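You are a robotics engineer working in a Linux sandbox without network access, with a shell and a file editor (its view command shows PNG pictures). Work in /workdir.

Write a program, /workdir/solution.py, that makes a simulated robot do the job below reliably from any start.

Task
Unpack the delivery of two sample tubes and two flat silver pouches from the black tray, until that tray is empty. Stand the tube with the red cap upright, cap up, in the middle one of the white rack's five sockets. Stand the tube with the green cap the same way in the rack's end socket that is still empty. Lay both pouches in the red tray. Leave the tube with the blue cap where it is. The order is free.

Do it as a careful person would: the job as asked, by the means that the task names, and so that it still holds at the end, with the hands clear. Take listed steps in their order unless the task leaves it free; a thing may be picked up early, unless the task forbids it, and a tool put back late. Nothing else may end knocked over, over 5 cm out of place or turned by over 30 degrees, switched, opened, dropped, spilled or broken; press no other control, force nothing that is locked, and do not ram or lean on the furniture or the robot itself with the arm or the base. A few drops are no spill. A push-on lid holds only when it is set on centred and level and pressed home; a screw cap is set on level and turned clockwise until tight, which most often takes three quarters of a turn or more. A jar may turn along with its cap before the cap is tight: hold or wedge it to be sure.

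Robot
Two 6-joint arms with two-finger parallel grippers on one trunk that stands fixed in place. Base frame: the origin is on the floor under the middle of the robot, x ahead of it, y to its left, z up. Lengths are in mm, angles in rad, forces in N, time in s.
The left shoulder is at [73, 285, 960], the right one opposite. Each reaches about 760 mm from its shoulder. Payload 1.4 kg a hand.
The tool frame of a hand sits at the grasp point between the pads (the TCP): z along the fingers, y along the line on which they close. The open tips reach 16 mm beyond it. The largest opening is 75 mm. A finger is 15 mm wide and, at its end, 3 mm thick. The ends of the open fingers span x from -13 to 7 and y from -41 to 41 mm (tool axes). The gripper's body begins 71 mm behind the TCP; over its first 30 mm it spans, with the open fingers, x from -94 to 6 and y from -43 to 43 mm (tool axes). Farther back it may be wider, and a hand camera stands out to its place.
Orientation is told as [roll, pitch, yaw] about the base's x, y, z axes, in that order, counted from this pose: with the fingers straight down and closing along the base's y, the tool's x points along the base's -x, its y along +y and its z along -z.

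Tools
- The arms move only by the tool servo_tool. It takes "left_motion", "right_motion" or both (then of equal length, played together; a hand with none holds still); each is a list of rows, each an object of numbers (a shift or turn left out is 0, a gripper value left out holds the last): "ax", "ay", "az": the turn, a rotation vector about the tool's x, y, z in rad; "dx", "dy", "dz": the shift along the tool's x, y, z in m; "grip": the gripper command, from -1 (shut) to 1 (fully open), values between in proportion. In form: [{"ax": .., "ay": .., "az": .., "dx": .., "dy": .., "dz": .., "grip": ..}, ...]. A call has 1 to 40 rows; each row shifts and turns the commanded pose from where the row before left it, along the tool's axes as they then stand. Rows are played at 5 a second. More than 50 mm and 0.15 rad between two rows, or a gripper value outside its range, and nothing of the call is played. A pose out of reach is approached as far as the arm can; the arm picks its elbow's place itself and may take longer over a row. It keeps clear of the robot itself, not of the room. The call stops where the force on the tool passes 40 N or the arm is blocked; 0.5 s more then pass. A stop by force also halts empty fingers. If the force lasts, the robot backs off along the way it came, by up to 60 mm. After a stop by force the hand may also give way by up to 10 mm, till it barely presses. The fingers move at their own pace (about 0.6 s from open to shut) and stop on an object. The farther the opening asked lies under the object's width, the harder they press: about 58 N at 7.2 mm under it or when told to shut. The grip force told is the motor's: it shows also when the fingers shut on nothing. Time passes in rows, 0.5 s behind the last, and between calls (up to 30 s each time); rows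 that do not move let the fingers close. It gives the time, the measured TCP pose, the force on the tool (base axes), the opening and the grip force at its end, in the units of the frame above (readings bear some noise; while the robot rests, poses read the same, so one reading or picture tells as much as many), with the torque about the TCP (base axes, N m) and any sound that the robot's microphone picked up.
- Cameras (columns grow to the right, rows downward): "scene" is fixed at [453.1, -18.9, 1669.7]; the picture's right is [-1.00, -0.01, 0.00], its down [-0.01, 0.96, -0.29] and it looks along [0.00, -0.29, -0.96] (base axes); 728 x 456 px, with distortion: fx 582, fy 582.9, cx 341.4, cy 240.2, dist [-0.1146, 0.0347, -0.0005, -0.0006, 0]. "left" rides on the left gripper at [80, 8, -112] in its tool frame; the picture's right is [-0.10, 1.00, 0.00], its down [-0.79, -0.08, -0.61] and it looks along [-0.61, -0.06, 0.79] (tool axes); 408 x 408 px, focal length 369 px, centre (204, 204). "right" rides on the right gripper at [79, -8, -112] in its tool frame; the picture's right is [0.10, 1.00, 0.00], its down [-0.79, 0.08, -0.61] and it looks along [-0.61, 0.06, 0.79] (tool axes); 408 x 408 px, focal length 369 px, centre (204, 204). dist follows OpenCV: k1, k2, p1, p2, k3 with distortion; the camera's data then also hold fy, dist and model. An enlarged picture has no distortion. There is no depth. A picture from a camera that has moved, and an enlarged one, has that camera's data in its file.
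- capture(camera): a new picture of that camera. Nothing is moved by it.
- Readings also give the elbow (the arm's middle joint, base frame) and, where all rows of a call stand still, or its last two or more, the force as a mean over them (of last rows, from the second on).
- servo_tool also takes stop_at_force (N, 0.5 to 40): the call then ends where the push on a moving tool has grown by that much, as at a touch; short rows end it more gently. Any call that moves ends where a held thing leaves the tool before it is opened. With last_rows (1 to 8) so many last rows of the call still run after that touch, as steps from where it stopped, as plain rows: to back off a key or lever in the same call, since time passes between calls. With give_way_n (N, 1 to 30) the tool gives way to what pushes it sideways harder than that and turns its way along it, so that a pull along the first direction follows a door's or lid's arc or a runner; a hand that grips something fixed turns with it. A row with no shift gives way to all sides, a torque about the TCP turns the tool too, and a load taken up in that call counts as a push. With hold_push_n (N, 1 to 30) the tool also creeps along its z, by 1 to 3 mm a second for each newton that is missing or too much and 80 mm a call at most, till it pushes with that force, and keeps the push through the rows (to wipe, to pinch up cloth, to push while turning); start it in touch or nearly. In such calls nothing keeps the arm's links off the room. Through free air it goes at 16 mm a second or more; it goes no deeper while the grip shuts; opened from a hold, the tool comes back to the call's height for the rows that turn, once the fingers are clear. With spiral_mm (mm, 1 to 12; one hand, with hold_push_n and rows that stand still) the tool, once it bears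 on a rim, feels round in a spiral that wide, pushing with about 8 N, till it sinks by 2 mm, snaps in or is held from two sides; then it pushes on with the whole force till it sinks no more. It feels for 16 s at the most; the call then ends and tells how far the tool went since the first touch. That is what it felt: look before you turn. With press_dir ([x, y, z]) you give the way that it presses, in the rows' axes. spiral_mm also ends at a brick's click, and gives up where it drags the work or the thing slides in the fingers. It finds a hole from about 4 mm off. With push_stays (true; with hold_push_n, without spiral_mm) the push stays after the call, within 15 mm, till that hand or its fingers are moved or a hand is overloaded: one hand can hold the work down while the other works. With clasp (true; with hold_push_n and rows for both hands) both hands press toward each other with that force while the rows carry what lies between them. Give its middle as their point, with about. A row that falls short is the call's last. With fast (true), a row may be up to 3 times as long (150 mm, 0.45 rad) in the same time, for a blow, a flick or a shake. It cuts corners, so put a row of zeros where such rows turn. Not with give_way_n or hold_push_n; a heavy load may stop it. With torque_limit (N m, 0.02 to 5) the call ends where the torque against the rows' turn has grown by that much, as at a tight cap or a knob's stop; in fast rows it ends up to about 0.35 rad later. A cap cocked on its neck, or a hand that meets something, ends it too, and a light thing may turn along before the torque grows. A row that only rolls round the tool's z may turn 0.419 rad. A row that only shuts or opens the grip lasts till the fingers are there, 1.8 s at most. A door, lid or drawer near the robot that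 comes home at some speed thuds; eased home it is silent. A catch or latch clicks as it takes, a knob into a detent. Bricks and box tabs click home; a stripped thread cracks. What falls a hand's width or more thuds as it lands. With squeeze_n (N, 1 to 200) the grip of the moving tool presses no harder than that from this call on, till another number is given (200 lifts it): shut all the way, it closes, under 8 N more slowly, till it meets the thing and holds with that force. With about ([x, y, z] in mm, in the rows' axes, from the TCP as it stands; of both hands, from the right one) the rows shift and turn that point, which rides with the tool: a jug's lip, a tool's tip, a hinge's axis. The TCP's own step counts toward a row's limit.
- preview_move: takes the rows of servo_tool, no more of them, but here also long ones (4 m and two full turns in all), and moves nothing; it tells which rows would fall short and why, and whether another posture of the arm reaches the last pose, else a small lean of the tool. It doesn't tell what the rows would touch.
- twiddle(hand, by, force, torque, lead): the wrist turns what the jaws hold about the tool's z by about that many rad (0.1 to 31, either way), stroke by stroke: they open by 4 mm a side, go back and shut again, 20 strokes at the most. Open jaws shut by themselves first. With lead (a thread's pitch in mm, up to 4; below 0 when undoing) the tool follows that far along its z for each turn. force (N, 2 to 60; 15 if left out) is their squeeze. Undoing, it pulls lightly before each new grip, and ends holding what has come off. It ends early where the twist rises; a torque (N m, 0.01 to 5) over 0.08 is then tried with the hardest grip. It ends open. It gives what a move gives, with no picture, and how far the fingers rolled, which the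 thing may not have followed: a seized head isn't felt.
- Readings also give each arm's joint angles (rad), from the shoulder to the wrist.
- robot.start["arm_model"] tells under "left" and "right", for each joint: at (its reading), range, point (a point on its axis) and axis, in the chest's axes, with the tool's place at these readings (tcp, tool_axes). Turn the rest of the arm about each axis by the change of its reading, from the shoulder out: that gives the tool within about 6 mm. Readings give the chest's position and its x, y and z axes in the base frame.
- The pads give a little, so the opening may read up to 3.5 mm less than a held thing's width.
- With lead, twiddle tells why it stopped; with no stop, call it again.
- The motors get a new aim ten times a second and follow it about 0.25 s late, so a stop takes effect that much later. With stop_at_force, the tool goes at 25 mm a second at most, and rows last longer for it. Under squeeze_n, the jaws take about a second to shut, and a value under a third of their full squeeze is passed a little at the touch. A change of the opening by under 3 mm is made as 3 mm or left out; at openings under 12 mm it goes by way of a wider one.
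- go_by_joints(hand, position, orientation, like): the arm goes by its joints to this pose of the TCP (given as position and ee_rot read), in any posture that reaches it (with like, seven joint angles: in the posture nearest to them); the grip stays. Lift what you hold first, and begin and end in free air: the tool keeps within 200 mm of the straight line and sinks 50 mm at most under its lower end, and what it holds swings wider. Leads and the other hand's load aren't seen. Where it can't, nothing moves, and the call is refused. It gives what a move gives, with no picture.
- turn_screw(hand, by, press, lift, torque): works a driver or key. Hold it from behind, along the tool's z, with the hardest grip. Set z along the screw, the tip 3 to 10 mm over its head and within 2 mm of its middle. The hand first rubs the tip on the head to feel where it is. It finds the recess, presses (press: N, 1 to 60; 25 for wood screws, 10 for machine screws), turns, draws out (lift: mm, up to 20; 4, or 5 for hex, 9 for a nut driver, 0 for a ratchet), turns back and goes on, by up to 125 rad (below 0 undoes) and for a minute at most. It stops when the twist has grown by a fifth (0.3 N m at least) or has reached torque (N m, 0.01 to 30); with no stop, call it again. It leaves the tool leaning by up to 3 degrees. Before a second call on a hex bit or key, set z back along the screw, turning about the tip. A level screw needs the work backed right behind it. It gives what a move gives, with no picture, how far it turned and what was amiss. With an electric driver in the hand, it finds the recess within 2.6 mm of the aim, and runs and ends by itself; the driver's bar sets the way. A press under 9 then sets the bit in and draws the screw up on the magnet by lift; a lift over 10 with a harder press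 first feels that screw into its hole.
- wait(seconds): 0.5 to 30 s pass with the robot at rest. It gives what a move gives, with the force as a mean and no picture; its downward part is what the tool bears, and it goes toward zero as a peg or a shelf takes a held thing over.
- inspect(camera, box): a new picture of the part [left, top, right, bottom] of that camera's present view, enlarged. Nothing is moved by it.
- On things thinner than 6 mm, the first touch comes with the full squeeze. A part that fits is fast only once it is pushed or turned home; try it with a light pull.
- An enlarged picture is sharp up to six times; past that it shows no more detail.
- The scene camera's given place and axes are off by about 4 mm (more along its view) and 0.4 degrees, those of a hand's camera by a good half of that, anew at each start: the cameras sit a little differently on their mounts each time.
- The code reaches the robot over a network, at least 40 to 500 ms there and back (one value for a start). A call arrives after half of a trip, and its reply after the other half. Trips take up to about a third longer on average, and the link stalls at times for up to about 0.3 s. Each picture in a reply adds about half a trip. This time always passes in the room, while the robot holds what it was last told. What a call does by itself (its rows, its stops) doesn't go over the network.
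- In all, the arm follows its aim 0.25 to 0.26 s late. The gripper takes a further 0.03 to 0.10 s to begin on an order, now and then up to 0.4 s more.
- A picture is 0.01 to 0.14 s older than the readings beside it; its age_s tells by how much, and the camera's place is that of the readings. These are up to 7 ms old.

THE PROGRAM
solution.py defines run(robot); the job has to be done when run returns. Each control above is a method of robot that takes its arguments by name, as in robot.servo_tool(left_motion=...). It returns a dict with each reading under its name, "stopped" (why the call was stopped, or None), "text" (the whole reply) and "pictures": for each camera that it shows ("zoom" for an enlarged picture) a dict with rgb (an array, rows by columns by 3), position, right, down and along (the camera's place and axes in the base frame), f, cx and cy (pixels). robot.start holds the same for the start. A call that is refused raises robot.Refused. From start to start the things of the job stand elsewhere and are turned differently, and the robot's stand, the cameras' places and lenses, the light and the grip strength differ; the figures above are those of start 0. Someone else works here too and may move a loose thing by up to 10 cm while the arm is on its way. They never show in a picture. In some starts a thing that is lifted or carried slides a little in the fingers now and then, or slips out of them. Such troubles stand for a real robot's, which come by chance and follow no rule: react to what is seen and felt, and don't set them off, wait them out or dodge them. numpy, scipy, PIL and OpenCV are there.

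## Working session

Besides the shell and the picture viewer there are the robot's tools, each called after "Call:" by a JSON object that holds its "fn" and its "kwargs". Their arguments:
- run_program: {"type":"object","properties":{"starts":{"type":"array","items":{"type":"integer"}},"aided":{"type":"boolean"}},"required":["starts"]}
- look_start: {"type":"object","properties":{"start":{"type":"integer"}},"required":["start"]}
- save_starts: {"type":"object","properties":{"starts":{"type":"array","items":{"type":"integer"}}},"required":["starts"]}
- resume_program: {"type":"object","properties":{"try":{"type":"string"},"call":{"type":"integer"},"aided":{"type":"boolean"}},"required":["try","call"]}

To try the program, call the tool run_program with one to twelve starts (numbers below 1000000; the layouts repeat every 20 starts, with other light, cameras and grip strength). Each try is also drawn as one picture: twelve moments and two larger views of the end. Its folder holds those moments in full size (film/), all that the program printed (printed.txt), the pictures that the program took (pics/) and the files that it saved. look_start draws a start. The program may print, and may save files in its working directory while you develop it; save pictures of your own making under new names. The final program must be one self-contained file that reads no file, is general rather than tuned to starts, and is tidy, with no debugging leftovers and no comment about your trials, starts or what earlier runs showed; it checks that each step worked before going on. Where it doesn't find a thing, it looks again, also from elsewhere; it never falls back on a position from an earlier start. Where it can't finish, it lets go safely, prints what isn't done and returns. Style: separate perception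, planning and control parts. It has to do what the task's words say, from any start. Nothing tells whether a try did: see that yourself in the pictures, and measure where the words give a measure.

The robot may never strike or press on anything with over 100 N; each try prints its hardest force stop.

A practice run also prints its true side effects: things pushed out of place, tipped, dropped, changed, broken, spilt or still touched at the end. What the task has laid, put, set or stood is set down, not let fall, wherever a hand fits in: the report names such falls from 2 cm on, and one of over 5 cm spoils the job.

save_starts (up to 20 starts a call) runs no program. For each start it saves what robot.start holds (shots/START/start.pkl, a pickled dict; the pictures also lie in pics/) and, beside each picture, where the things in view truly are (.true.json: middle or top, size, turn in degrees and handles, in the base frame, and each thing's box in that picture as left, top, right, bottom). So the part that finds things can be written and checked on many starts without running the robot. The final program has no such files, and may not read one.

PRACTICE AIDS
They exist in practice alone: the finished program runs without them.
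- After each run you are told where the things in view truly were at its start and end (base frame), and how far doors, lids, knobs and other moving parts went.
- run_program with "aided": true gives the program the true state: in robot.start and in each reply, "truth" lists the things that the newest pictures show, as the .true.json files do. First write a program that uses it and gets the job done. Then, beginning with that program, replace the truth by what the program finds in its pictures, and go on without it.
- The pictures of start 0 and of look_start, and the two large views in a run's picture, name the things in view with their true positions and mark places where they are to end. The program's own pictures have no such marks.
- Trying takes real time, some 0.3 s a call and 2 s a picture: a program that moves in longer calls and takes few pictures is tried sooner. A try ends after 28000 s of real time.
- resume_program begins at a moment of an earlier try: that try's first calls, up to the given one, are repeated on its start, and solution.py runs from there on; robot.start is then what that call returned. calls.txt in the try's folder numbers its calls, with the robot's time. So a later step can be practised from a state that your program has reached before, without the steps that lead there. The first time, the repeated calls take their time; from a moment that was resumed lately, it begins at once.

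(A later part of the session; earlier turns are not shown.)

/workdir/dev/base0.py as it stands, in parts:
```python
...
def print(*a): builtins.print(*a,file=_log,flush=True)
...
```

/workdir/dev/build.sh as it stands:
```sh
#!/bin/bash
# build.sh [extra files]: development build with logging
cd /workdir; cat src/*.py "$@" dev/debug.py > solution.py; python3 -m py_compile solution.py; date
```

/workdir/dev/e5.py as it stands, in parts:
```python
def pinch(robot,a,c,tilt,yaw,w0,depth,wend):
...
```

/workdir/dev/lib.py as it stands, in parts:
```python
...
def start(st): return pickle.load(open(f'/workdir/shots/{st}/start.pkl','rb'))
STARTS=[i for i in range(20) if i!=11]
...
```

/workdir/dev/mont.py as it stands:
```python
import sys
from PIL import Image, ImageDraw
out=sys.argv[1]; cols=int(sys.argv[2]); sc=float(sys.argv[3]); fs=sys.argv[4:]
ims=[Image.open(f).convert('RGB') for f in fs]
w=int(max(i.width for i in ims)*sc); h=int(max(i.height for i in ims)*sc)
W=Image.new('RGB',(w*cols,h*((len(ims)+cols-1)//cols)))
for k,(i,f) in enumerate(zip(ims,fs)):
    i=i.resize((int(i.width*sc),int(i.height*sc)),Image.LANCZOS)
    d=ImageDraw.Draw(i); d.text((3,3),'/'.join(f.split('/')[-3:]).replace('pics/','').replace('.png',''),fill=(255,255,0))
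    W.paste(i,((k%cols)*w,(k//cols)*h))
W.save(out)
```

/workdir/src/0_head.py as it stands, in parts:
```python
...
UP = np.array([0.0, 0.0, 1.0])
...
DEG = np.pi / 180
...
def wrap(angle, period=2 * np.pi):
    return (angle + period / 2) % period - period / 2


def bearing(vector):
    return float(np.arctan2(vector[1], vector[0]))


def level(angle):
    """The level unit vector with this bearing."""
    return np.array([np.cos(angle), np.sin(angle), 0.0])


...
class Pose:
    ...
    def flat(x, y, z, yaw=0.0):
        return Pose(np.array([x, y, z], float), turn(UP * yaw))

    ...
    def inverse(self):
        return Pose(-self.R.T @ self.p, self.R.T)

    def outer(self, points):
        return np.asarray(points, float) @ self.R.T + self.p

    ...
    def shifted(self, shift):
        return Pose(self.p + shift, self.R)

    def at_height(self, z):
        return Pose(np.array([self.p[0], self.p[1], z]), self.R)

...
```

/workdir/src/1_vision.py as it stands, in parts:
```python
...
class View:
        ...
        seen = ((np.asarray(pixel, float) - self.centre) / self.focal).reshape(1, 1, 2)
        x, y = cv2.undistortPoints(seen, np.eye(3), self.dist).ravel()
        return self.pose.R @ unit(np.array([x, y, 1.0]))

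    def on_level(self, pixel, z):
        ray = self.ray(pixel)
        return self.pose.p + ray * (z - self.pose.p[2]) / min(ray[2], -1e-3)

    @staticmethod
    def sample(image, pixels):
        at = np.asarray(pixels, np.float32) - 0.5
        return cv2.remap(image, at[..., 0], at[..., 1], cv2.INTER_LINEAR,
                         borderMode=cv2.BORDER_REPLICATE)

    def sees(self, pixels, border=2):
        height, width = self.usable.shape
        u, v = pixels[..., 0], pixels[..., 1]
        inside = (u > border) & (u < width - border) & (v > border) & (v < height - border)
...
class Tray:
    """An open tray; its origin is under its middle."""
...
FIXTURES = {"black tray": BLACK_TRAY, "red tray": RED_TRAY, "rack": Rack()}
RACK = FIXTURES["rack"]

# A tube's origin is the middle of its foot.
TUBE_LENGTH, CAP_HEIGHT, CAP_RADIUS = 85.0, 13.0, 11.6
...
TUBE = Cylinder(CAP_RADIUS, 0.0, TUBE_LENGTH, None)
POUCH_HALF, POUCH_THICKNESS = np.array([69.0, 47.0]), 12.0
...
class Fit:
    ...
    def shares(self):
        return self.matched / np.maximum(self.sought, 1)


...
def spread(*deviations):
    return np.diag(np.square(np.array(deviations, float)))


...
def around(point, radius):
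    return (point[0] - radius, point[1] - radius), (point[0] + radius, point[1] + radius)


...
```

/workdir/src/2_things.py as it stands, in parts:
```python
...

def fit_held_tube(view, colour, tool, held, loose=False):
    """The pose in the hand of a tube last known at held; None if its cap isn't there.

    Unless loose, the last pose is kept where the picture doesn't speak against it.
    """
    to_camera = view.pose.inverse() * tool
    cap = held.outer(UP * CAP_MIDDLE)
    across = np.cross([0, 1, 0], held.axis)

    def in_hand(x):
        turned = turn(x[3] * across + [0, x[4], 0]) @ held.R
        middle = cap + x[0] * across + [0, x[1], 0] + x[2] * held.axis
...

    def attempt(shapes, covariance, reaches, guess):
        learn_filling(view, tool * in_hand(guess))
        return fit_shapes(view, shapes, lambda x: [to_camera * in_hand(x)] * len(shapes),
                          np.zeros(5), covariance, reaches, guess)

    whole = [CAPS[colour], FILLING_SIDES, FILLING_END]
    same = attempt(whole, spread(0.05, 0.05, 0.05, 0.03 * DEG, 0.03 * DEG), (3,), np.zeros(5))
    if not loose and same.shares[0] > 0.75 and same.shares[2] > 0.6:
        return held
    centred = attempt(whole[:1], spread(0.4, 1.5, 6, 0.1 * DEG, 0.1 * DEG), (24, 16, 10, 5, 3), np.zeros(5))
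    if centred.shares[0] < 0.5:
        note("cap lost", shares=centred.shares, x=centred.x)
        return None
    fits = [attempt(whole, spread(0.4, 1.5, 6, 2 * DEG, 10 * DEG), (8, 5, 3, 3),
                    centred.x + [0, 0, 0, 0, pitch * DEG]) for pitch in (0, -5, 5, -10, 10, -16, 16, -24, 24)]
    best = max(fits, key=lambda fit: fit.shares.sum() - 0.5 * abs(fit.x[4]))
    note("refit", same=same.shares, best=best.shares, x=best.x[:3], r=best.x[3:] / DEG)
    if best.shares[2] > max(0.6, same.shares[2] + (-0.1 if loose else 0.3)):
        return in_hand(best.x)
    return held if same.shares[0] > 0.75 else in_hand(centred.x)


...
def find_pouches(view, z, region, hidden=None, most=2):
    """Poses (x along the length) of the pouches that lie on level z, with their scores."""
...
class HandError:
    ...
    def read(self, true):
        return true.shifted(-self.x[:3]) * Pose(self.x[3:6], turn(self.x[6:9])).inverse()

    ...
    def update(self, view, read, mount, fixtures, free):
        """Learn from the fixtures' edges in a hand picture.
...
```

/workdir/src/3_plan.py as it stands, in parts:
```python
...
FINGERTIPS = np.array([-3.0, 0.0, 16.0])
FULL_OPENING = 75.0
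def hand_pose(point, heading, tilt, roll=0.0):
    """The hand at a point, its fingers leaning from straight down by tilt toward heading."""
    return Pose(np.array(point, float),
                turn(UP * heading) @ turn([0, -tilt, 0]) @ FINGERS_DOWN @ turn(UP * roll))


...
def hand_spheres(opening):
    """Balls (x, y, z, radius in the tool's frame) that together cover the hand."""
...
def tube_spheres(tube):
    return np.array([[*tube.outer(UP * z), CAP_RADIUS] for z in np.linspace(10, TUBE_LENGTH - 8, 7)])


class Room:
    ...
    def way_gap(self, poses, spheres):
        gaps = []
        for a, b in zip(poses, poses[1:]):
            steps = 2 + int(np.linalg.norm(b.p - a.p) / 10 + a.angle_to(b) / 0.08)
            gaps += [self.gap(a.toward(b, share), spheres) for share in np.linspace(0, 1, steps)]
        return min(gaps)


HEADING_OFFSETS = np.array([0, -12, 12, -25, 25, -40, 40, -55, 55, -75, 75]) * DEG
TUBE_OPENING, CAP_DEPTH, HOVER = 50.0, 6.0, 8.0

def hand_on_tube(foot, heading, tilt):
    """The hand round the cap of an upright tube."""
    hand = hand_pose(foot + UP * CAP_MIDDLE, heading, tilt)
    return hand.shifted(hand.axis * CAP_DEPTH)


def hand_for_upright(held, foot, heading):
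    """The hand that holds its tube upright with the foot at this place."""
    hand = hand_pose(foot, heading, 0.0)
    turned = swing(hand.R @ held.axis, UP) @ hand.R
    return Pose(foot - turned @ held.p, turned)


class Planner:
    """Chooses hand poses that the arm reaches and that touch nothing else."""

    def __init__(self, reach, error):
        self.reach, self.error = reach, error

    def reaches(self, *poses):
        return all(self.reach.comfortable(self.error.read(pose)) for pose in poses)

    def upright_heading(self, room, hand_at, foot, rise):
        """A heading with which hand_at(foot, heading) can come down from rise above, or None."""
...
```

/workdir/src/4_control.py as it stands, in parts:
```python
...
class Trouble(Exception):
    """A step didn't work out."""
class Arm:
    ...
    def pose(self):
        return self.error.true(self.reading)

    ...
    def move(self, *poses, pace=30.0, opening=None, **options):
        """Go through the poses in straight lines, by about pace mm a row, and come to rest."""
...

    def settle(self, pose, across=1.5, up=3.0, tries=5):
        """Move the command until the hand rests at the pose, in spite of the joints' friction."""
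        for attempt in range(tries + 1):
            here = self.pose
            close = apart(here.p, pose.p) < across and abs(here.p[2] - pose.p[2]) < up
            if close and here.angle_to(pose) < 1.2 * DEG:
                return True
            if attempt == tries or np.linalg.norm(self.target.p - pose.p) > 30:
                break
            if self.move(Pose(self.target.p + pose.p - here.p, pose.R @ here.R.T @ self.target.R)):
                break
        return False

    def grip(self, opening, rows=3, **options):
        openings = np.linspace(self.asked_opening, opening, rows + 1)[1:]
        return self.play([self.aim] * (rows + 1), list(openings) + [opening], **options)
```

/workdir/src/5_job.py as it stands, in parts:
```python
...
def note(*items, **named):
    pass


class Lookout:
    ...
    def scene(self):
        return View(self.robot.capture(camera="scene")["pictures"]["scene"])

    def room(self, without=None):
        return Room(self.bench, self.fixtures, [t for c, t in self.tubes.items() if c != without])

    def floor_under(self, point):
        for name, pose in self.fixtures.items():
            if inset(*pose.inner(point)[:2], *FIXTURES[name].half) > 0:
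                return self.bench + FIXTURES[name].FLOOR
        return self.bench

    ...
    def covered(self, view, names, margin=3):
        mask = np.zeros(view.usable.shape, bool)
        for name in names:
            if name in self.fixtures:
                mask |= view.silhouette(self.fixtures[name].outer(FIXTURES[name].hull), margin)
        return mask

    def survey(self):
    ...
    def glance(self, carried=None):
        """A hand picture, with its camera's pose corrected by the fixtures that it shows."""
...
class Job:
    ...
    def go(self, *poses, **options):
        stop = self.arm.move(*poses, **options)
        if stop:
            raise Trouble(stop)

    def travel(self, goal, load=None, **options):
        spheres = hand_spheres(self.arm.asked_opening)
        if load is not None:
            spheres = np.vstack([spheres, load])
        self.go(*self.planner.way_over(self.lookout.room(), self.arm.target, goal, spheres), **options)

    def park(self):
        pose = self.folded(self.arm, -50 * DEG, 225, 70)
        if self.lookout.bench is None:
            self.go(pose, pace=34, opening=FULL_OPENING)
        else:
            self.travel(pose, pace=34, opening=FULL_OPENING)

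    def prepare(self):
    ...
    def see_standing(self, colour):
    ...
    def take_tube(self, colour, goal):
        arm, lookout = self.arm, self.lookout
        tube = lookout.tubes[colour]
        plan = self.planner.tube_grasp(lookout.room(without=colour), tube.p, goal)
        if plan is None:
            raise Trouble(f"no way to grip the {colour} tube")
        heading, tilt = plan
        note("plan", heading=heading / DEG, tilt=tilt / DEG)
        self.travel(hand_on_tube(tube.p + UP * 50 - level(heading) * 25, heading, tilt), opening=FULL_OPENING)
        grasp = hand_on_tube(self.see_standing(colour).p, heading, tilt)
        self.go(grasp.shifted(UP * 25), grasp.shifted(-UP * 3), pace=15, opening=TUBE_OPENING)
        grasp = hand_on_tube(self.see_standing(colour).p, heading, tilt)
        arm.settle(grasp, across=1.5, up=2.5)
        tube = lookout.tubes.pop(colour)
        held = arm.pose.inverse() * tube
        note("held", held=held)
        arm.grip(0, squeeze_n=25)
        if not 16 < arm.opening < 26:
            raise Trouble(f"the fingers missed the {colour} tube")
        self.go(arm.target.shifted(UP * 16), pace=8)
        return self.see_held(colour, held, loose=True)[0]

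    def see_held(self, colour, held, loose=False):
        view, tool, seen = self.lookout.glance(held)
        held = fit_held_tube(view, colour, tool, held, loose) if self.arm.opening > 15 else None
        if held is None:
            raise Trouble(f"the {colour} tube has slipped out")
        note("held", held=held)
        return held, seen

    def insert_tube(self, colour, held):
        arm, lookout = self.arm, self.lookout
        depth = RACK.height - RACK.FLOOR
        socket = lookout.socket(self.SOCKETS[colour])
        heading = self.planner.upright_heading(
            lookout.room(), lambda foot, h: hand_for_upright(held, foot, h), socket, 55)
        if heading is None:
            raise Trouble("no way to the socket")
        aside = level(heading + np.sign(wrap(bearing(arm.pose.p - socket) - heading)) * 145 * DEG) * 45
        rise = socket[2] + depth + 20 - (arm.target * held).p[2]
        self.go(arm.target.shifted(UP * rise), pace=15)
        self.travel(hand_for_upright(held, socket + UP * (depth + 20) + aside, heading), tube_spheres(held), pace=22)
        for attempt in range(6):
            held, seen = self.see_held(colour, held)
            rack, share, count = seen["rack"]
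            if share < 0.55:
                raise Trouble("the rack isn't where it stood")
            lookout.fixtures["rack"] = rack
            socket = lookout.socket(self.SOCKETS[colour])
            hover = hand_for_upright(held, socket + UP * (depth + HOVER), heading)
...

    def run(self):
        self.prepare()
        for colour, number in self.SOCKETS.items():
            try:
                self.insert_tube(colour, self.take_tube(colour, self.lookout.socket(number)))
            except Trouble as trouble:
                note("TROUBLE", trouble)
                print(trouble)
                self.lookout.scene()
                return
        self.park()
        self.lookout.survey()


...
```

```bash
cd /workdir && python3 - <<'E'
p='src/2_things.py'; s=open(p).read()
s=s.replace('''def fit_held_tube(view, colour, tool, held, loose=False):
    """The pose in the hand of a tube last known at held; None if its cap isn't there.

    Unless loose, the last pose is kept where the picture doesn't speak against it.''','''def fit_held_tube(view, colour, tool, held, fresh=False):
    """The pose in the hand of a tube last known at held; None if its cap isn't there.

    Unless the grip is fresh, the last pose is kept where the picture doesn't speak against it.''')
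s=s.replace("if not loose and same","if not fresh and same").replace("if loose else","if fresh else")
s=s.replace('''    centred = attempt(whole[:1], spread(0.4, 1.5, 6, 0.1 * DEG, 0.1 * DEG), (24, 16, 10, 5, 3), np.zeros(5))
    if centred.shares[0] < 0.5:
        note("cap lost", shares=centred.shares, x=centred.x)
        return None
    fits = [attempt(whole, spread(0.4, 1.5, 6, 2 * DEG, 10 * DEG), (8, 5, 3, 3),''','''    for slide in ((1.5, 1.5, 1.5) if fresh else (0.5, 1.0, 4.0), (6.0, 3.0, 8.0)):
        centred = attempt(whole[:1], spread(*slide, 0.1 * DEG, 0.1 * DEG), (24, 16, 10, 5, 3), np.zeros(5))
        if centred.shares[0] > 0.65:
            break
    if centred.shares[0] < 0.45:
        note("cap lost", shares=centred.shares, x=centred.x)
        return None
    fits = [attempt(whole, spread(*slide, 2 * DEG, 10 * DEG), (8, 5, 3, 3),''')
open(p,'w').write(s)

p='src/4_control.py'; s=open(p).read()
a=s.index('    def settle('); b=s.index('    def grip(')
s=s[:a]+'''    def led(self, pose):
        """The command that brings the hand to this pose if it goes on trailing as it does now."""
        here, target = self.pose, self.target
        return Pose(pose.p + target.p - here.p, target.R @ here.R.T @ pose.R)

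'''+s[b:]
open(p,'w').write(s)

p='src/3_plan.py'; s=open(p).read()
s=s.replace("TUBE_OPENING, CAP_DEPTH, HOVER = 50.0, 6.0, 8.0","TUBE_OPENING, CAP_DEPTH = 50.0, 6.0")
s=s.replace('''class Planner:''','''def hand_on_spot(spot, heading, tilt):
    """The hand with both fingertips level with a spot, one on either side of it."""
    hand = hand_pose(spot, heading, tilt)
    return hand.shifted(-hand.R @ FINGERTIPS + UP * 5 * abs(np.sin(tilt)))


class Planner:''')
s=s.replace('''    @staticmethod
    def way_over''','''    def pinch(self, room, pouch, opening):
        """Heading and tilt for pinching a pouch, best with the fingers closing along it."""
        outward = self.reach.outward(pouch.p)
        headings = [outward + wrap(pouch.yaw + angle - outward, np.pi) for angle in (np.pi / 2, 0)]
        headings = [h for h in headings if abs(h - outward) < 70 * DEG] + list(outward + HEADING_OFFSETS)
        for heading in headings:
            for tilt in np.arange(4, 45, 2) * DEG:
                hand = hand_on_spot(pouch.p, heading, tilt)
                above = hand.shifted(UP * 70)
                if (room.way_gap([above, hand.shifted(UP * 4)], hand_spheres(opening)) > 3
                        and self.reaches(hand, above)):
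                    return heading, tilt
        return None

    def laying(self, room, spot, headings, tilt, opening):
        """The hand that lays its pouch on a spot, with one of the headings and nearly this tilt."""
        choices = []
        for heading in headings:
            for new_tilt in np.arange(-20, 45, 4) * DEG:
                hand = hand_on_spot(spot, heading, new_tilt)
                overhang = hand.outer(hand_spheres(opening)[:, :3])[:, 1].max() - spot[1]
                choices.append((abs(new_tilt - tilt) / DEG + 0.5 * max(overhang - 70, 0), hand))
        for _, hand in sorted(choices, key=lambda c: c[0]):
            above = hand.shifted(UP * 110)
            if (room.way_gap([above, hand.shifted(UP * 10)], hand_spheres(opening)) > 10
                    and self.reaches(hand, above)):
                return hand
        return None

    @staticmethod
    def way_over''')
open(p,'w').write(s)

p='src/5_job.py'; s=open(p).read()
a=s.index('        grasp = hand_on_tube(self.see_standing(colour).p, heading, tilt)\n'); b=s.index('        lookout.glance(held)\n        arm.grip(TUBE')
s=s[:a]+'''        grasp = hand_on_tube(self.see_standing(colour).p, heading, tilt)
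        self.go(grasp.shifted(UP * 35), grasp.shifted(UP * 6), pace=15, opening=TUBE_OPENING)
        grasp = hand_on_tube(self.see_standing(colour).p, heading, tilt)
        self.go(arm.led(grasp.shifted(UP * 1.5)), pace=8)
        tube = lookout.tubes.pop(colour)
        arm.grip(0, squeeze_n=25)
        if not 16 < arm.opening < 26:
            raise Trouble(f"the fingers missed the {colour} tube")
        held, _ = self.see_held(colour, arm.pose.inverse() * tube, fresh=True)
        return held

    def see_held(self, colour, held, fresh=False):
        view, tool, seen = self.lookout.glance(held)
        held = fit_held_tube(view, colour, tool, held, fresh) if self.arm.opening > 15 else None
        if held is None:
            raise Trouble(f"the {colour} tube has slipped out")
        note("held", held=held)
        return held, seen

    def see_socket(self, colour, held):
        """The tube's pose in the hand and the middle of its socket's mouth."""
        held, seen = self.see_held(colour, held)
        rack, share, count = seen["rack"]
        if share < 0.55:
            raise Trouble("the rack isn't where it stood")
        self.lookout.fixtures["rack"] = rack
        return held, self.lookout.socket(self.SOCKETS[colour]) + UP * SOCKET_DEPTH

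    def insert_tube(self, colour, held):
        arm, lookout = self.arm, self.lookout
        mouth = lookout.socket(self.SOCKETS[colour]) + UP * SOCKET_DEPTH
        heading = self.planner.upright_heading(
            lookout.room(), lambda foot, h: hand_for_upright(held, foot, h), mouth - UP * SOCKET_DEPTH, 55)
        if heading is None:
            raise Trouble("no way to the socket")

        def over(height):
            return hand_for_upright(held, mouth + UP * height, heading)

        def foot():
            return (arm.pose * held).p - mouth

        aside = level(heading + np.sign(wrap(bearing(arm.pose.p - mouth) - heading)) * 145 * DEG) * 45
        self.go(arm.target.shifted(UP * (mouth[2] + 22 - (arm.target * held).p[2])), pace=15)
        self.travel(over(22).shifted(aside), tube_spheres(held), pace=22)
        for attempt in range(5):
            held, mouth = self.see_socket(colour, held)
            self.go(over(30), over(7), pace=12)
            held, mouth = self.see_socket(colour, held)
            note("high", foot())
            self.go(arm.led(over(min(5, foot()[2] - 3))), pace=5)
            note("over", foot())
            if np.abs(foot()[:2]).max() < 1.8 + 0.3 * attempt:
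                self.go(arm.led(over(-14)), pace=6)
                note("in", foot())
                if foot()[2] < -7:
                    break
            self.go(over(30), pace=10)
        else:
            raise Trouble("the tube won't go into its socket")
        self.go(arm.led(over(-SOCKET_DEPTH - 1)), pace=8)
        note("down", foot())
        socket = mouth - UP * SOCKET_DEPTH
'''+s[b:]
s=s.replace('''    def run(self):''','''    def insist(self, *poses, **options):
        """Move on though a soft load comes and goes between the pads."""
        for _ in range(6):
            stop = self.arm.move(*poses, **options)
            if not stop or "left the tool" not in stop:
                return stop
            poses = poses[-1:]
        return stop

    def see_pouch(self, pouch):
        view, _, _ = self.lookout.glance()
        found = find_pouches(view, pouch.p[2], around(pouch.p, 110), self.lookout.covered(view, ["rack"]), 1)
        note("pouch", was=pouch, found=found)
        return found[0][0] if found else None

    def take_pouch(self, pouch):
        arm, lookout = self.arm, self.lookout
        heading, tilt = self.planner.pinch(lookout.room(), pouch, P["w0"])
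        if P.get("short"):
            heading, tilt = self.planner.pinch(lookout.room(), Pose.flat(*pouch.p, pouch.yaw + np.pi / 2), P["w0"])
        note("pinch", heading=heading / DEG, tilt=tilt / DEG)
        self.travel(hand_on_spot(pouch.p + UP * 100 - level(heading) * 50, heading, tilt), opening=FULL_OPENING)
        self.see_pouch(pouch)
        floor = np.r_[pouch.p[:2], lookout.floor_under(pouch.p)]

        def over(height):
            return hand_on_spot(floor + UP * height, heading, tilt)

        def height():
            return arm.pose.p - over(0).p

        self.go(over(55), over(20), pace=15, opening=P["w0"])
        lookout.glance()
        pressing = arm.led(over(POUCH_THICKNESS - P["press"]))
        self.insist(pressing, pace=8)
        note("pressed", height())
        lookout.glance()
        for opening in (16, 12, 9, 6, 3):
            for _ in range(4):
                rows = max(1, int((arm.asked_opening - opening) / 8))
                if not arm.grip(opening, rows=rows, squeeze_n=200):
                    break
                arm.move(pressing)
            note("closed", height())
            if arm.grip_force > P["force"]:
                break
        lookout.glance()
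        self.insist(over(110), pace=12)
        lookout.glance()
        lookout.scene()
        return wrap(heading - pouch.yaw), tilt

    def lay_pouch(self, twist, tilt, layer):
        arm, lookout = self.arm, self.lookout
        tray = lookout.fixtures["red tray"]
        spot = tray.p + UP * (Tray.FLOOR + P["lay"] + layer * POUCH_THICKNESS)
        hand = self.planner.laying(lookout.room(), spot, tray.yaw + twist + np.array([0, np.pi]), tilt, P["w0"])
        note("lay", hand=hand)
        self.insist(arm.target.at_height(lookout.bench + 200), pace=20)
        self.insist(hand.at_height(lookout.bench + 200), pace=22)
        lookout.glance()
        lookout.scene()
        self.insist(hand.shifted(UP * 45), pace=15)
        lookout.glance()
        self.insist(arm.led(hand), pace=8)
        note("laid", arm.pose.p - hand.p)
        lookout.glance()
        arm.grip(P["w0"], rows=5)
        lookout.glance()
        self.insist(hand.shifted(UP * 110), pace=20)
        lookout.glance()

    def run(self):''')
open(p,'w').write(s)
p='src/1_vision.py'; s=open(p).read()
s=s.replace('RACK = FIXTURES["rack"]\n','RACK = FIXTURES["rack"]\nSOCKET_DEPTH = RACK.height - RACK.FLOOR\n')
open(p,'w').write(s)
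E
cat > dev/p1.py <<'E'
import os
_n = int(os.getcwd().split('start')[-1])
P = dict(w0=50, press=12, force=6, lay=10)
P.update({0: dict(), 2: dict(w0=40), 6: dict(w0=60), 9: dict(w0=50, press=18), 1: dict(w0=40, press=18, force=12), 5: dict(press=8)}.get(_n, {}))
def run(robot):
    job = Job(robot); job.prepare(); note('P', P)
    for layer, (pouch, _, _) in enumerate(sorted(job.lookout.pouches, key=lambda p: p[0].p[0])):
        job.lay_pouch(*job.take_pouch(pouch), layer)
    job.park(); job.lookout.survey()
E
dev/build.sh dev/p1.py; grep -a -h "left the" runs/00[3-6]*/log.txt | head -3 | cut -c1-200; pwd; python3 - <<'E'
import pickle,glob
for f in glob.glob('/workdir/runs/00[1-6]*/calls.txt')[:20]:
    for l in open(f):
        if 'left' in l and 'tool' in l and 'held' in l: print(l[:200]); break
E
```

```text
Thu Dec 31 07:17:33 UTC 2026
shut t 25.6 p [492.1, -547.9, 770.2] rpy [  5.21 -12.43 -78.38] F [1.1, -0.5, 0.4] w 36.9 g 3.2 stop stopped in row 4 (right hand): the held thing left the tool; the commanded pose is now the measured
  t 15.0 cmd [ 474.87 -553.34  766.52] true [ 474.87 -553.34  766.52] [ -0.64 -13.2    0.03] F [0.0, -0.4, 0.5] w 9.3 g 1.7 stopped in row 3 (right hand): the held thing left the tool; the commanded p
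  t 47.5 cmd [ 607.01 -552.53  767.82] true [ 607.01 -552.53  767.82] [ -0.41 -35.33   0.47] F [1.7, -0.3, 1.0] w 13.9 g 1.2 stopped in row 2 (right hand): the held thing left the tool; the commanded 
/workdir
```

```bash
cd /workdir && python3 - <<'E'
exec(open('/workdir/dev/lib.py').read())
t={st:[round(float(v)) for v in start(st)['pictures']['scene']['position']] for st in STARTS}
open('dev/which.py','w').write(f"_CAMS = {t}\ndef which(robot):\n    p = np.array(robot.start['pictures']['scene']['position'])\n    return min(_CAMS, key=lambda k: np.linalg.norm(p - _CAMS[k]))\n")
E
cat > dev/p1.py <<'E'
P = dict(w0=50, press=12, force=6, lay=10)
def run(robot):
    P.update({0: dict(), 2: dict(w0=40), 6: dict(w0=60), 9: dict(w0=50, press=18), 1: dict(w0=40, press=18, force=12), 5: dict(press=8)}.get(which(robot), {}))
    job = Job(robot); job.prepare(); note('P', P)
    for layer, (pouch, _, _) in enumerate(sorted(job.lookout.pouches, key=lambda p: p[0].p[0])):
        job.lay_pouch(*job.take_pouch(pouch), layer)
    job.park(); job.lookout.survey()
E
dev/build.sh dev/which.py dev/p1.py
```

```text
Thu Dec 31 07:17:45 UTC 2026
```

Call:
{"fn": "run_program", "kwargs": {"starts": [0,1,2,5,6,9], "aided": true}}

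```text
start 0: the program ran to its end; ended at 104 s after 69 calls; force stops 0; side effects: none; picture: runs/009_start0/film.png
truly, at the start (base frame, mm): suspension tube middle [600.0, -410.0, 786.0], turned 0.0 degrees; tube rack third socket top [540.0, -300.0, 745.0], turned 0.0 degrees; suspension tube middle [480.0, -410.0, 786.0], turned 0.0 degrees; tube rack fifth socket top [620.0, -300.0, 745.0], turned 0.0 degrees; sample pouch middle [475.0, -550.0, 750.0]; tested tray middle [508.0, -150.0, 755.0], turned 94.0 degrees; sample pouch middle [605.0, -550.0, 750.0]; particle sizer power switch middle [485.0, 60.0, 820.0], turned to 7.0 degrees (shut -7.0, open 7.0); suspension tube middle [460.0, -300.0, 787.0], turned 0.0 degrees; waste hose middle [405.0, 66.0, 641.0]; tube rack middle [540.0, -300.0, 760.0], turned 0.0 degrees; accessory tray middle [540.0, -500.0, 754.0], turned 0.0 degrees; supply hose middle [382.0, 175.0, 609.0]
truly, at the end (base frame, mm): suspension tube middle [600.0, -410.0, 786.0], turned 0.0 degrees; tube rack third socket top [540.0, -300.0, 745.0], turned 0.0 degrees; suspension tube middle [480.0, -410.0, 786.0], turned 0.0 degrees; tube rack fifth socket top [620.0, -300.0, 745.0], turned 0.0 degrees; sample pouch middle [473.0, -136.0, 766.0]; tested tray middle [508.0, -150.0, 755.0], turned 94.0 degrees; sample pouch middle [512.0, -145.0, 767.0]; particle sizer power switch middle [485.0, 60.0, 820.0], turned to 7.0 degrees (shut -7.0, open 7.0); suspension tube middle [460.0, -300.0, 787.0], turned 0.0 degrees; accessory tray middle [540.0, -500.0, 754.0], turned 0.0 degrees; waste hose middle [405.0, 66.0, 641.0]; tube rack middle [540.0, -300.0, 760.0], turned 0.0 degrees
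truly, parts that move: particle sizer power switch turns from -7 (shut) to 7 (open) degrees: 7 at the start, 7 to 7 on the way, 7 at the end

start 1: the program ran to its end; ended at 109 s after 64 calls; force stops 0; side effects: none; picture: runs/009_start1/film.png
truly, at the start (base frame, mm): suspension tube middle [600.0, -360.0, 786.0], turned 0.0 degrees; tube rack third socket top [540.0, -250.0, 745.0], turned 0.0 degrees; suspension tube middle [480.0, -360.0, 786.0], turned 0.0 degrees; tube rack fifth socket top [620.0, -250.0, 745.0], turned 0.0 degrees; sample pouch middle [475.0, -500.0, 750.0]; tested tray middle [543.0, -127.0, 755.0], turned 5.0 degrees; sample pouch middle [605.0, -500.0, 750.0]; suspension tube middle [460.0, -250.0, 787.0], turned 0.0 degrees; accessory tray middle [540.0, -450.0, 754.0], turned 0.0 degrees; particle sizer power switch middle [485.0, 110.0, 820.0], turned to 7.0 degrees (shut -7.0, open 7.0); tube rack middle [540.0, -250.0, 760.0], turned 0.0 degrees; waste hose middle [405.0, 116.0, 641.0]; supply hose middle [382.0, 225.0, 609.0]; computer mouse middle [620.0, -730.0, 759.0], turned -70.0 degrees; particle sizer bath lid middle [521.0, 238.0, 1197.0], turned to -0.0 degrees (shut 0.0, open 95.0)
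truly, at the end (base frame, mm): suspension tube middle [600.0, -360.0, 786.0], turned 0.0 degrees; tube rack third socket top [540.0, -250.0, 745.0], turned 0.0 degrees; suspension tube middle [426.0, -371.0, 755.0], turned 16.0 degrees; tube rack fifth socket top [620.0, -250.0, 745.0], turned 0.0 degrees; sample pouch middle [532.0, -103.0, 779.0]; tested tray middle [543.0, -127.0, 755.0], turned 5.0 degrees; sample pouch middle [595.0, -498.0, 761.0]; particle sizer power switch middle [485.0, 110.0, 820.0], turned to 7.0 degrees (shut -7.0, open 7.0); suspension tube middle [460.0, -250.0, 787.0], turned 0.0 degrees; accessory tray middle [540.0, -450.0, 754.0], turned 0.0 degrees; waste hose middle [405.0, 116.0, 641.0]; particle sizer bath lid middle [521.0, 238.0, 1197.0], turned to -0.0 degrees (shut 0.0, open 95.0)
truly, parts that move: particle sizer power switch turns from -7 (shut) to 7 (open) degrees: 7 at the start, 7 to 7 on the way, 7 at the end; particle sizer bath lid turns from 0 (shut) to 95 (open) degrees: -0 at the start, -0 to -0 on the way, -0 at the end; hot plate heat dial turns from 0 (shut) to 180 (open) degrees: 0 at the start, 0 to 0 on the way, 0 at the end

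start 2: the program ran to its end; ended at 107 s after 67 calls; force stops 0; side effects: none; picture: runs/009_start2/film.png
truly, at the start (base frame, mm): suspension tube middle [550.0, -410.0, 786.0], turned 0.0 degrees; tube rack third socket top [490.0, -300.0, 745.0], turned 0.0 degrees; suspension tube middle [430.0, -410.0, 786.0], turned 0.0 degrees; tube rack fifth socket top [570.0, -300.0, 745.0], turned 0.0 degrees; sample pouch middle [425.0, -550.0, 750.0]; tested tray middle [520.0, -143.0, 755.0], turned -10.0 degrees; sample pouch middle [555.0, -550.0, 750.0]; particle sizer power switch middle [435.0, 60.0, 820.0], turned to 7.0 degrees (shut -7.0, open 7.0); suspension tube middle [410.0, -300.0, 787.0], turned 0.0 degrees; waste hose middle [355.0, 66.0, 641.0]; accessory tray middle [490.0, -500.0, 754.0], turned 0.0 degrees; tube rack middle [490.0, -300.0, 760.0], turned 0.0 degrees; supply hose middle [332.0, 175.0, 609.0]; particle sizer bath lid middle [471.0, 188.0, 1197.0], turned to -0.0 degrees (shut 0.0, open 95.0)
truly, at the end (base frame, mm): suspension tube middle [551.0, -410.0, 786.0], turned 0.0 degrees; tube rack third socket top [490.0, -300.0, 745.0], turned 0.0 degrees; suspension tube middle [431.0, -410.0, 786.0], turned 0.0 degrees; tube rack fifth socket top [570.0, -300.0, 745.0], turned 0.0 degrees; sample pouch middle [420.0, -548.0, 756.0]; tested tray middle [520.0, -143.0, 755.0], turned -10.0 degrees; sample pouch middle [501.0, -160.0, 765.0]; suspension tube middle [410.0, -300.0, 787.0], turned 0.0 degrees; particle sizer power switch middle [435.0, 60.0, 820.0], turned to 7.0 degrees (shut -7.0, open 7.0); accessory tray middle [491.0, -500.0, 754.0], turned 0.0 degrees; particle sizer bath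 lid middle [471.0, 188.0, 1197.0], turned to -0.0 degrees (shut 0.0, open 95.0); tube rack middle [490.0, -300.0, 760.0], turned 0.0 degrees; waste hose middle [355.0, 66.0, 641.0]; supply hose middle [332.0, 175.0, 609.0]
truly, parts that move: particle sizer power switch turns from -7 (shut) to 7 (open) degrees: 7 at the start, 7 to 7 on the way, 7 at the end; particle sizer bath lid turns from 0 (shut) to 95 (open) degrees: -0 at the start, -0 to -0 on the way, -0 at the end; hot plate heat dial turns from 0 (shut) to 180 (open) degrees: 0 at the start, 0 to 0 on the way, 0 at the end; hot plate power switch turns from -7 (shut) to 7 (open) degrees: -7 at the start, -7 to -7 on the way, -7 at the end

start 5: the program ran to its end; ended at 97 s after 63 calls; force stops 0; side effects: none; picture: runs/009_start5/film.png
truly, at the start (base frame, mm): suspension tube middle [550.0, -410.0, 786.0], turned 0.0 degrees; tube rack third socket top [490.0, -300.0, 745.0], turned 0.0 degrees; suspension tube middle [430.0, -410.0, 786.0], turned 0.0 degrees; tube rack fifth socket top [570.0, -300.0, 745.0], turned 0.0 degrees; sample pouch middle [425.0, -550.0, 750.0]; tested tray middle [487.0, -155.0, 755.0], turned -163.0 degrees; sample pouch middle [555.0, -550.0, 750.0]; particle sizer drain key middle [352.0, 105.0, 925.0], slid to -0.0 (shut 0.0, open 3.0); particle sizer power switch middle [435.0, 60.0, 820.0], turned to 7.0 degrees (shut -7.0, open 7.0); suspension tube middle [410.0, -300.0, 787.0], turned 0.0 degrees; accessory tray middle [490.0, -500.0, 754.0], turned 0.0 degrees; tube rack middle [490.0, -300.0, 760.0], turned 0.0 degrees; waste hose middle [355.0, 66.0, 641.0]; supply hose middle [332.0, 175.0, 609.0]
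truly, at the end (base frame, mm): suspension tube middle [550.0, -410.0, 786.0], turned 0.0 degrees; tube rack third socket top [490.0, -300.0, 745.0], turned 0.0 degrees; suspension tube middle [430.0, -410.0, 786.0], turned 0.0 degrees; tube rack fifth socket top [570.0, -300.0, 745.0], turned 0.0 degrees; sample pouch middle [428.0, -549.0, 749.0]; tested tray middle [487.0, -155.0, 755.0], turned -163.0 degrees; sample pouch middle [499.0, -166.0, 764.0]; particle sizer drain key middle [352.0, 105.0, 925.0], slid to -0.0 (shut 0.0, open 3.0); particle sizer power switch middle [435.0, 60.0, 820.0], turned to 7.0 degrees (shut -7.0, open 7.0); suspension tube middle [410.0, -300.0, 787.0], turned 0.0 degrees; accessory tray middle [490.0, -500.0, 754.0], turned 0.0 degrees; tube rack middle [490.0, -300.0, 760.0], turned 0.0 degrees; waste hose middle [355.0, 66.0, 641.0]; supply hose middle [332.0, 175.0, 609.0]
truly, parts that move: particle sizer drain key slides from 0 (shut) to 3 (open) mm: -0 at the start, -0 to -0 on the way, -0 at the end; particle sizer power switch turns from -7 (shut) to 7 (open) degrees: 7 at the start, 7 to 7 on the way, 7 at the end

start 6: the program ran to its end; ended at 99 s after 64 calls; force stops 0; side effects: none; picture: runs/009_start6/film.png
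truly, at the start (base frame, mm): suspension tube middle [550.0, -460.0, 786.0], turned 0.0 degrees; tube rack third socket top [490.0, -350.0, 745.0], turned 0.0 degrees; suspension tube middle [430.0, -460.0, 786.0], turned 0.0 degrees; tube rack fifth socket top [570.0, -350.0, 745.0], turned 0.0 degrees; sample pouch middle [425.0, -600.0, 750.0]; tested tray middle [461.0, -185.0, 755.0], turned -178.0 degrees; sample pouch middle [555.0, -600.0, 750.0]; particle sizer cell door middle [369.0, 372.0, 962.0], turned to -0.0 degrees (shut 0.0, open 100.0); suspension tube middle [410.0, -350.0, 787.0], turned 0.0 degrees; particle sizer run key middle [352.0, 96.0, 925.0], slid to -0.0 (shut 0.0, open 3.0); tube rack middle [490.0, -350.0, 760.0], turned 0.0 degrees; particle sizer bath lid middle [471.0, 138.0, 1197.0], turned to -0.0 degrees (shut 0.0, open 95.0); particle sizer drain key middle [352.0, 55.0, 925.0], slid to -0.0 (shut 0.0, open 3.0); accessory tray middle [490.0, -550.0, 754.0], turned 0.0 degrees; particle sizer power switch middle [435.0, 10.0, 820.0], turned to 7.0 degrees (shut -7.0, open 7.0)
truly, at the end (base frame, mm): suspension tube middle [550.0, -460.0, 786.0], turned 0.0 degrees; tube rack third socket top [490.0, -350.0, 745.0], turned 0.0 degrees; suspension tube middle [430.0, -460.0, 786.0], turned 0.0 degrees; tube rack fifth socket top [570.0, -350.0, 745.0], turned 0.0 degrees; sample pouch middle [473.0, -191.0, 758.0]; tested tray middle [461.0, -185.0, 755.0], turned -178.0 degrees; sample pouch middle [543.0, -600.0, 755.0]; particle sizer cell door middle [369.0, 372.0, 962.0], turned to -0.0 degrees (shut 0.0, open 100.0); particle sizer run key middle [352.0, 96.0, 925.0], slid to -0.0 (shut 0.0, open 3.0); suspension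 tube middle [410.0, -350.0, 787.0], turned 0.0 degrees; particle sizer bath lid middle [471.0, 138.0, 1197.0], turned to -0.0 degrees (shut 0.0, open 95.0); particle sizer drain key middle [352.0, 55.0, 925.0], slid to -0.0 (shut 0.0, open 3.0); accessory tray middle [490.0, -550.0, 754.0], turned 0.0 degrees; tube rack middle [490.0, -350.0, 760.0], turned 0.0 degrees; particle sizer power switch middle [435.0, 10.0, 820.0], turned to 7.0 degrees (shut -7.0, open 7.0)
truly, parts that move: particle sizer cell door turns from 0 (shut) to 100 (open) degrees: -0 at the start, -0 to -0 on the way, -0 at the end; particle sizer run key slides from 0 (shut) to 3 (open) mm: -0 at the start, -0 to -0 on the way, -0 at the end; particle sizer bath lid turns from 0 (shut) to 95 (open) degrees: -0 at the start, -0 to -0 on the way, -0 at the end; particle sizer drain key slides from 0 (shut) to 3 (open) mm: -0 at the start, -0 to -0 on the way, -0 at the end; particle sizer power switch turns from -7 (shut) to 7 (open) degrees: 7 at the start, 7 to 7 on the way, 7 at the end

start 9: the program ran to its end; ended at 106 s after 62 calls; force stops 0; side effects: none; picture: runs/009_start9/film.png
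truly, at the start (base frame, mm): suspension tube middle [600.0, -360.0, 786.0], turned 0.0 degrees; tube rack third socket top [540.0, -250.0, 745.0], turned 0.0 degrees; suspension tube middle [480.0, -360.0, 786.0], turned 0.0 degrees; tube rack fifth socket top [620.0, -250.0, 745.0], turned 0.0 degrees; sample pouch middle [475.0, -500.0, 750.0]; tested tray middle [476.0, -104.0, 755.0], turned 90.0 degrees; sample pouch middle [605.0, -500.0, 750.0]; suspension tube middle [460.0, -250.0, 787.0], turned 0.0 degrees; particle sizer power switch middle [485.0, 110.0, 820.0], turned to 7.0 degrees (shut -7.0, open 7.0); tube rack middle [540.0, -250.0, 760.0], turned 0.0 degrees; accessory tray middle [540.0, -450.0, 754.0], turned 0.0 degrees; waste hose middle [405.0, 116.0, 641.0]; particle sizer bath lid middle [521.0, 238.0, 1197.0], turned to -0.0 degrees (shut 0.0, open 95.0); supply hose middle [382.0, 225.0, 609.0]
truly, at the end (base frame, mm): suspension tube middle [601.0, -360.0, 786.0], turned 0.0 degrees; tube rack third socket top [540.0, -250.0, 745.0], turned 0.0 degrees; suspension tube middle [481.0, -360.0, 786.0], turned 0.0 degrees; tube rack fifth socket top [620.0, -250.0, 745.0], turned 0.0 degrees; sample pouch middle [467.0, -497.0, 757.0]; tested tray middle [476.0, -104.0, 755.0], turned 89.0 degrees; sample pouch middle [460.0, -72.0, 775.0]; particle sizer power switch middle [485.0, 110.0, 820.0], turned to 7.0 degrees (shut -7.0, open 7.0); suspension tube middle [460.0, -250.0, 787.0], turned 0.0 degrees; accessory tray middle [541.0, -451.0, 754.0], turned 0.0 degrees; particle sizer bath lid middle [521.0, 238.0, 1197.0], turned to -0.0 degrees (shut 0.0, open 95.0); waste hose middle [405.0, 116.0, 641.0]
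truly, parts that move: particle sizer power switch turns from -7 (shut) to 7 (open) degrees: 7 at the start, 7 to 7 on the way, 7 at the end; particle sizer bath lid turns from 0 (shut) to 95 (open) degrees: -0 at the start, -0 to -0 on the way, -0 at the end
```

```bash
cd /workdir && cat > dev/pl.sh <<'E'
#!/bin/bash
# short pouch log
sed -n '/pinch/,$p' runs/$1/log.txt | grep -a -v -E "glance|cap |survey|tubes=" | sed -e 's/stopped in row \([0-9]*\) (right hand): the held.*/LEFT\1/' -e 's/aim \[[^]]*\]//' -e 's/TRUE sample pouch/TP/' -e 's/yaw None tilt None//' | tr -s ' ' | cut -c1-${2:-130}
E
chmod +x dev/pl.sh; dev/pl.sh 009_start0 | head -48;  python3 dev/mont.py /tmp/m.png 6 0.62 $(ls runs/009_start0/pics/*_right.png | sed -n '3,$p')
```

```text
[12s #5] pinch heading=-0.00 tilt=8.00
[16s #6] mv r 10 off [0.1 0.8 2.4] tilt 8.33 F [-5.3 3. -0.4] w 75.00 g 0.10 
[16s #7] pouch was=<[ 482.5 -555.1 757.7] yaw-90.0 z[ 0. 0. 57.3]> found=((<[ 480. -557.6 757.7] yaw-90.0 z[ 0. 0. 57.3]>, 0.95, 1
[19s #8] mv r 10 off [ 0.7 -2. 6.1] tilt 8.18 F [ 2.4 -2.3 0.9] w 50.00 g 0.00 
[21s #10] mv r 5 off [ 1.2 -2.4 7.3] tilt 8.13 F [-1.3 0.5 1.5] w 50.00 g 0.10 
[21s #10] pressed [ 0.5 -0.4 1.2]
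[24s #12] mv r 5 off [ 1.5 -3.3 6.4] tilt 8.24 F [ 1.2 -1.2 1.3] w 16.40 g 0.30 
[24s #12] closed [ 0.8 -1.3 0.3]
[25s #13] mv r 2 off [ 1.7 -3.4 6.4] tilt 8.36 F [-1.7 0.9 2. ] w 10.60 g 1.80 
[25s #13] closed [ 1. -1.4 0.3]
[27s #14] mv r 2 off [ 2.4 -2.6 6.8] tilt 8.47 F [ 7.3 -3.6 2.8] w 9.60 g 1.10 
[27s #14] closed [ 1.7 -0.6 0.7]
[28s #15] mv r 2 off [0.0, 0.0, 0.0] tilt 8.76 F [-0.4 -0.5 1.1] w 6.00 g 1.20 LEFT2
[29s #16] mv r 2 off [ 3.4 -2.5 5.9] tilt 8.64 F [-2.7 0.9 2. ] w 6.00 g 1.30 
[30s #17] mv r 2 off [ 3.3 -2.6 6. ] tilt 8.64 F [-2.3 1.4 1.7] w 6.00 g 0.60 
[30s #17] closed [ 2.6 -0.6 -0.1]
[33s #18] mv r 2 off [0.0, 0.0, 0.0] tilt 8.66 F [-0.2, -1.0, 0.0] w 3.30 g 1.90 LEFT2
[34s #19] mv r 2 off [ 3.6 -4. 7.4] tilt 8.88 F [-0.4 0.2 2.2] w 3.40 g 2.50 
[35s #20] mv r 2 off [ 3.7 -4. 7.5] tilt 8.89 F [-0.9 0. 1.7] w 3.40 g 2.50 
[35s #20] closed [ 3. -2. 1.4]
[35s #21] TP (472.00, -548.00, 752.00) size None None
[38s #22] mv r 12 off [ -2.9 2.4 -14.4] tilt 6.56 F [ 1.7 -0.8 -2.5] w 3.20 g 1.60 
[38s #23] TP (450.00, -544.00, 821.00) size None None
[38s #24] lay hand=<[ 509. -155.9 775.8] yaw-175.5 z[ 7.9 0.6 -56.7]>
[40s #25] mv r 5 off [0.0, 0.0, 0.0] tilt 7.74 F [ 6.2 -4. 2.4] w 3.20 g 1.40 out of reach
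[45s #26] mv r 20 off [-0.9 -2. 3. ] tilt 8.56 F [-2.9 -0.6 -0.5] w 3.20 g 0.80 
[45s #27] TP (481.00, -145.00, 908.00) size None None
[48s #29] mv r 10 off [-0.6 1.6 7.3] tilt 8.38 F [-5.5 -0.7 1.3] w 3.20 g 0.30 
[48s #30] TP (481.00, -148.00, 787.00) size None None
[51s #31] mv r 9 off [ 0.8 2. 19.7] tilt 8.53 F [-2.7 -1.9 6. ] w 3.20 g 1.70 
[51s #31] laid [ 1.3 0.4 12.3]
[51s #32] TP (485.00, -153.00, 767.00) size None None
[53s #33] mv r 6 off [ 5.3 0.7 17. ] tilt 9.44 F [-5.2 -2.2 5.3] w 49.70 g 0.00 
[53s #34] TP (488.00, -140.00, 770.00) size None None
[56s #35] mv r 8 off [-3.1 -3.2 -9.3] tilt 7.05 F [-0.6 -0.6 -2.7] w 49.70 g 0.10 
[56s #36] TP (476.00, -144.00, 768.00) size None None
[56s #36] pinch heading=6.00 tilt=38.00
[60s #37] mv r 16 off [-0.2 -0.8 5.5] tilt 38.36 F [-9.2 6.7 -0.9] w 74.70 g 0.10 
[60s #38] pouch was=<[ 610. -555.1 757.7] yaw-84.0 z[ 0. 0. 57.3]> found=((<[ 617.5 -555.1 757.7] yaw-84.0 z[ 0. 0. 57.3]>, 0.81, 
[63s #39] mv r 10 off [ 1.7 -3.3 12.7] tilt 39.02 F [-0.5 -0.8 2.4] w 49.70 g 0.10 
[65s #41] mv r 6 off [ 5.1 -6. 18.5] tilt 38.71 F [-5.2 2.8 4.1] w 49.80 g 0.20 
[65s #41] pressed [ 3.4 -2.7 5.8]
[65s #42] TP (609.00, -550.00, 749.00) size None None
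[68s #43] mv r 5 off [ 7.6 -6. 18.1] tilt 39.10 F [-6.4 3.7 2.1] w 16.30 g 0.30 
[68s #43] closed [ 5.9 -2.7 5.4]
[70s #44] mv r 2 off [ 8.4 -5.8 18.3] tilt 39.21 F [-2. 0.8 2.9] w 10.60 g 1.70 
[70s #44] closed [ 6.7 -2.6 5.6]
[71s #45] mv r 2 off [ 8.6 -5.9 18.4] tilt 39.33 F [-1.8 0.8 3.1] w 8.90 g 1.50 
```

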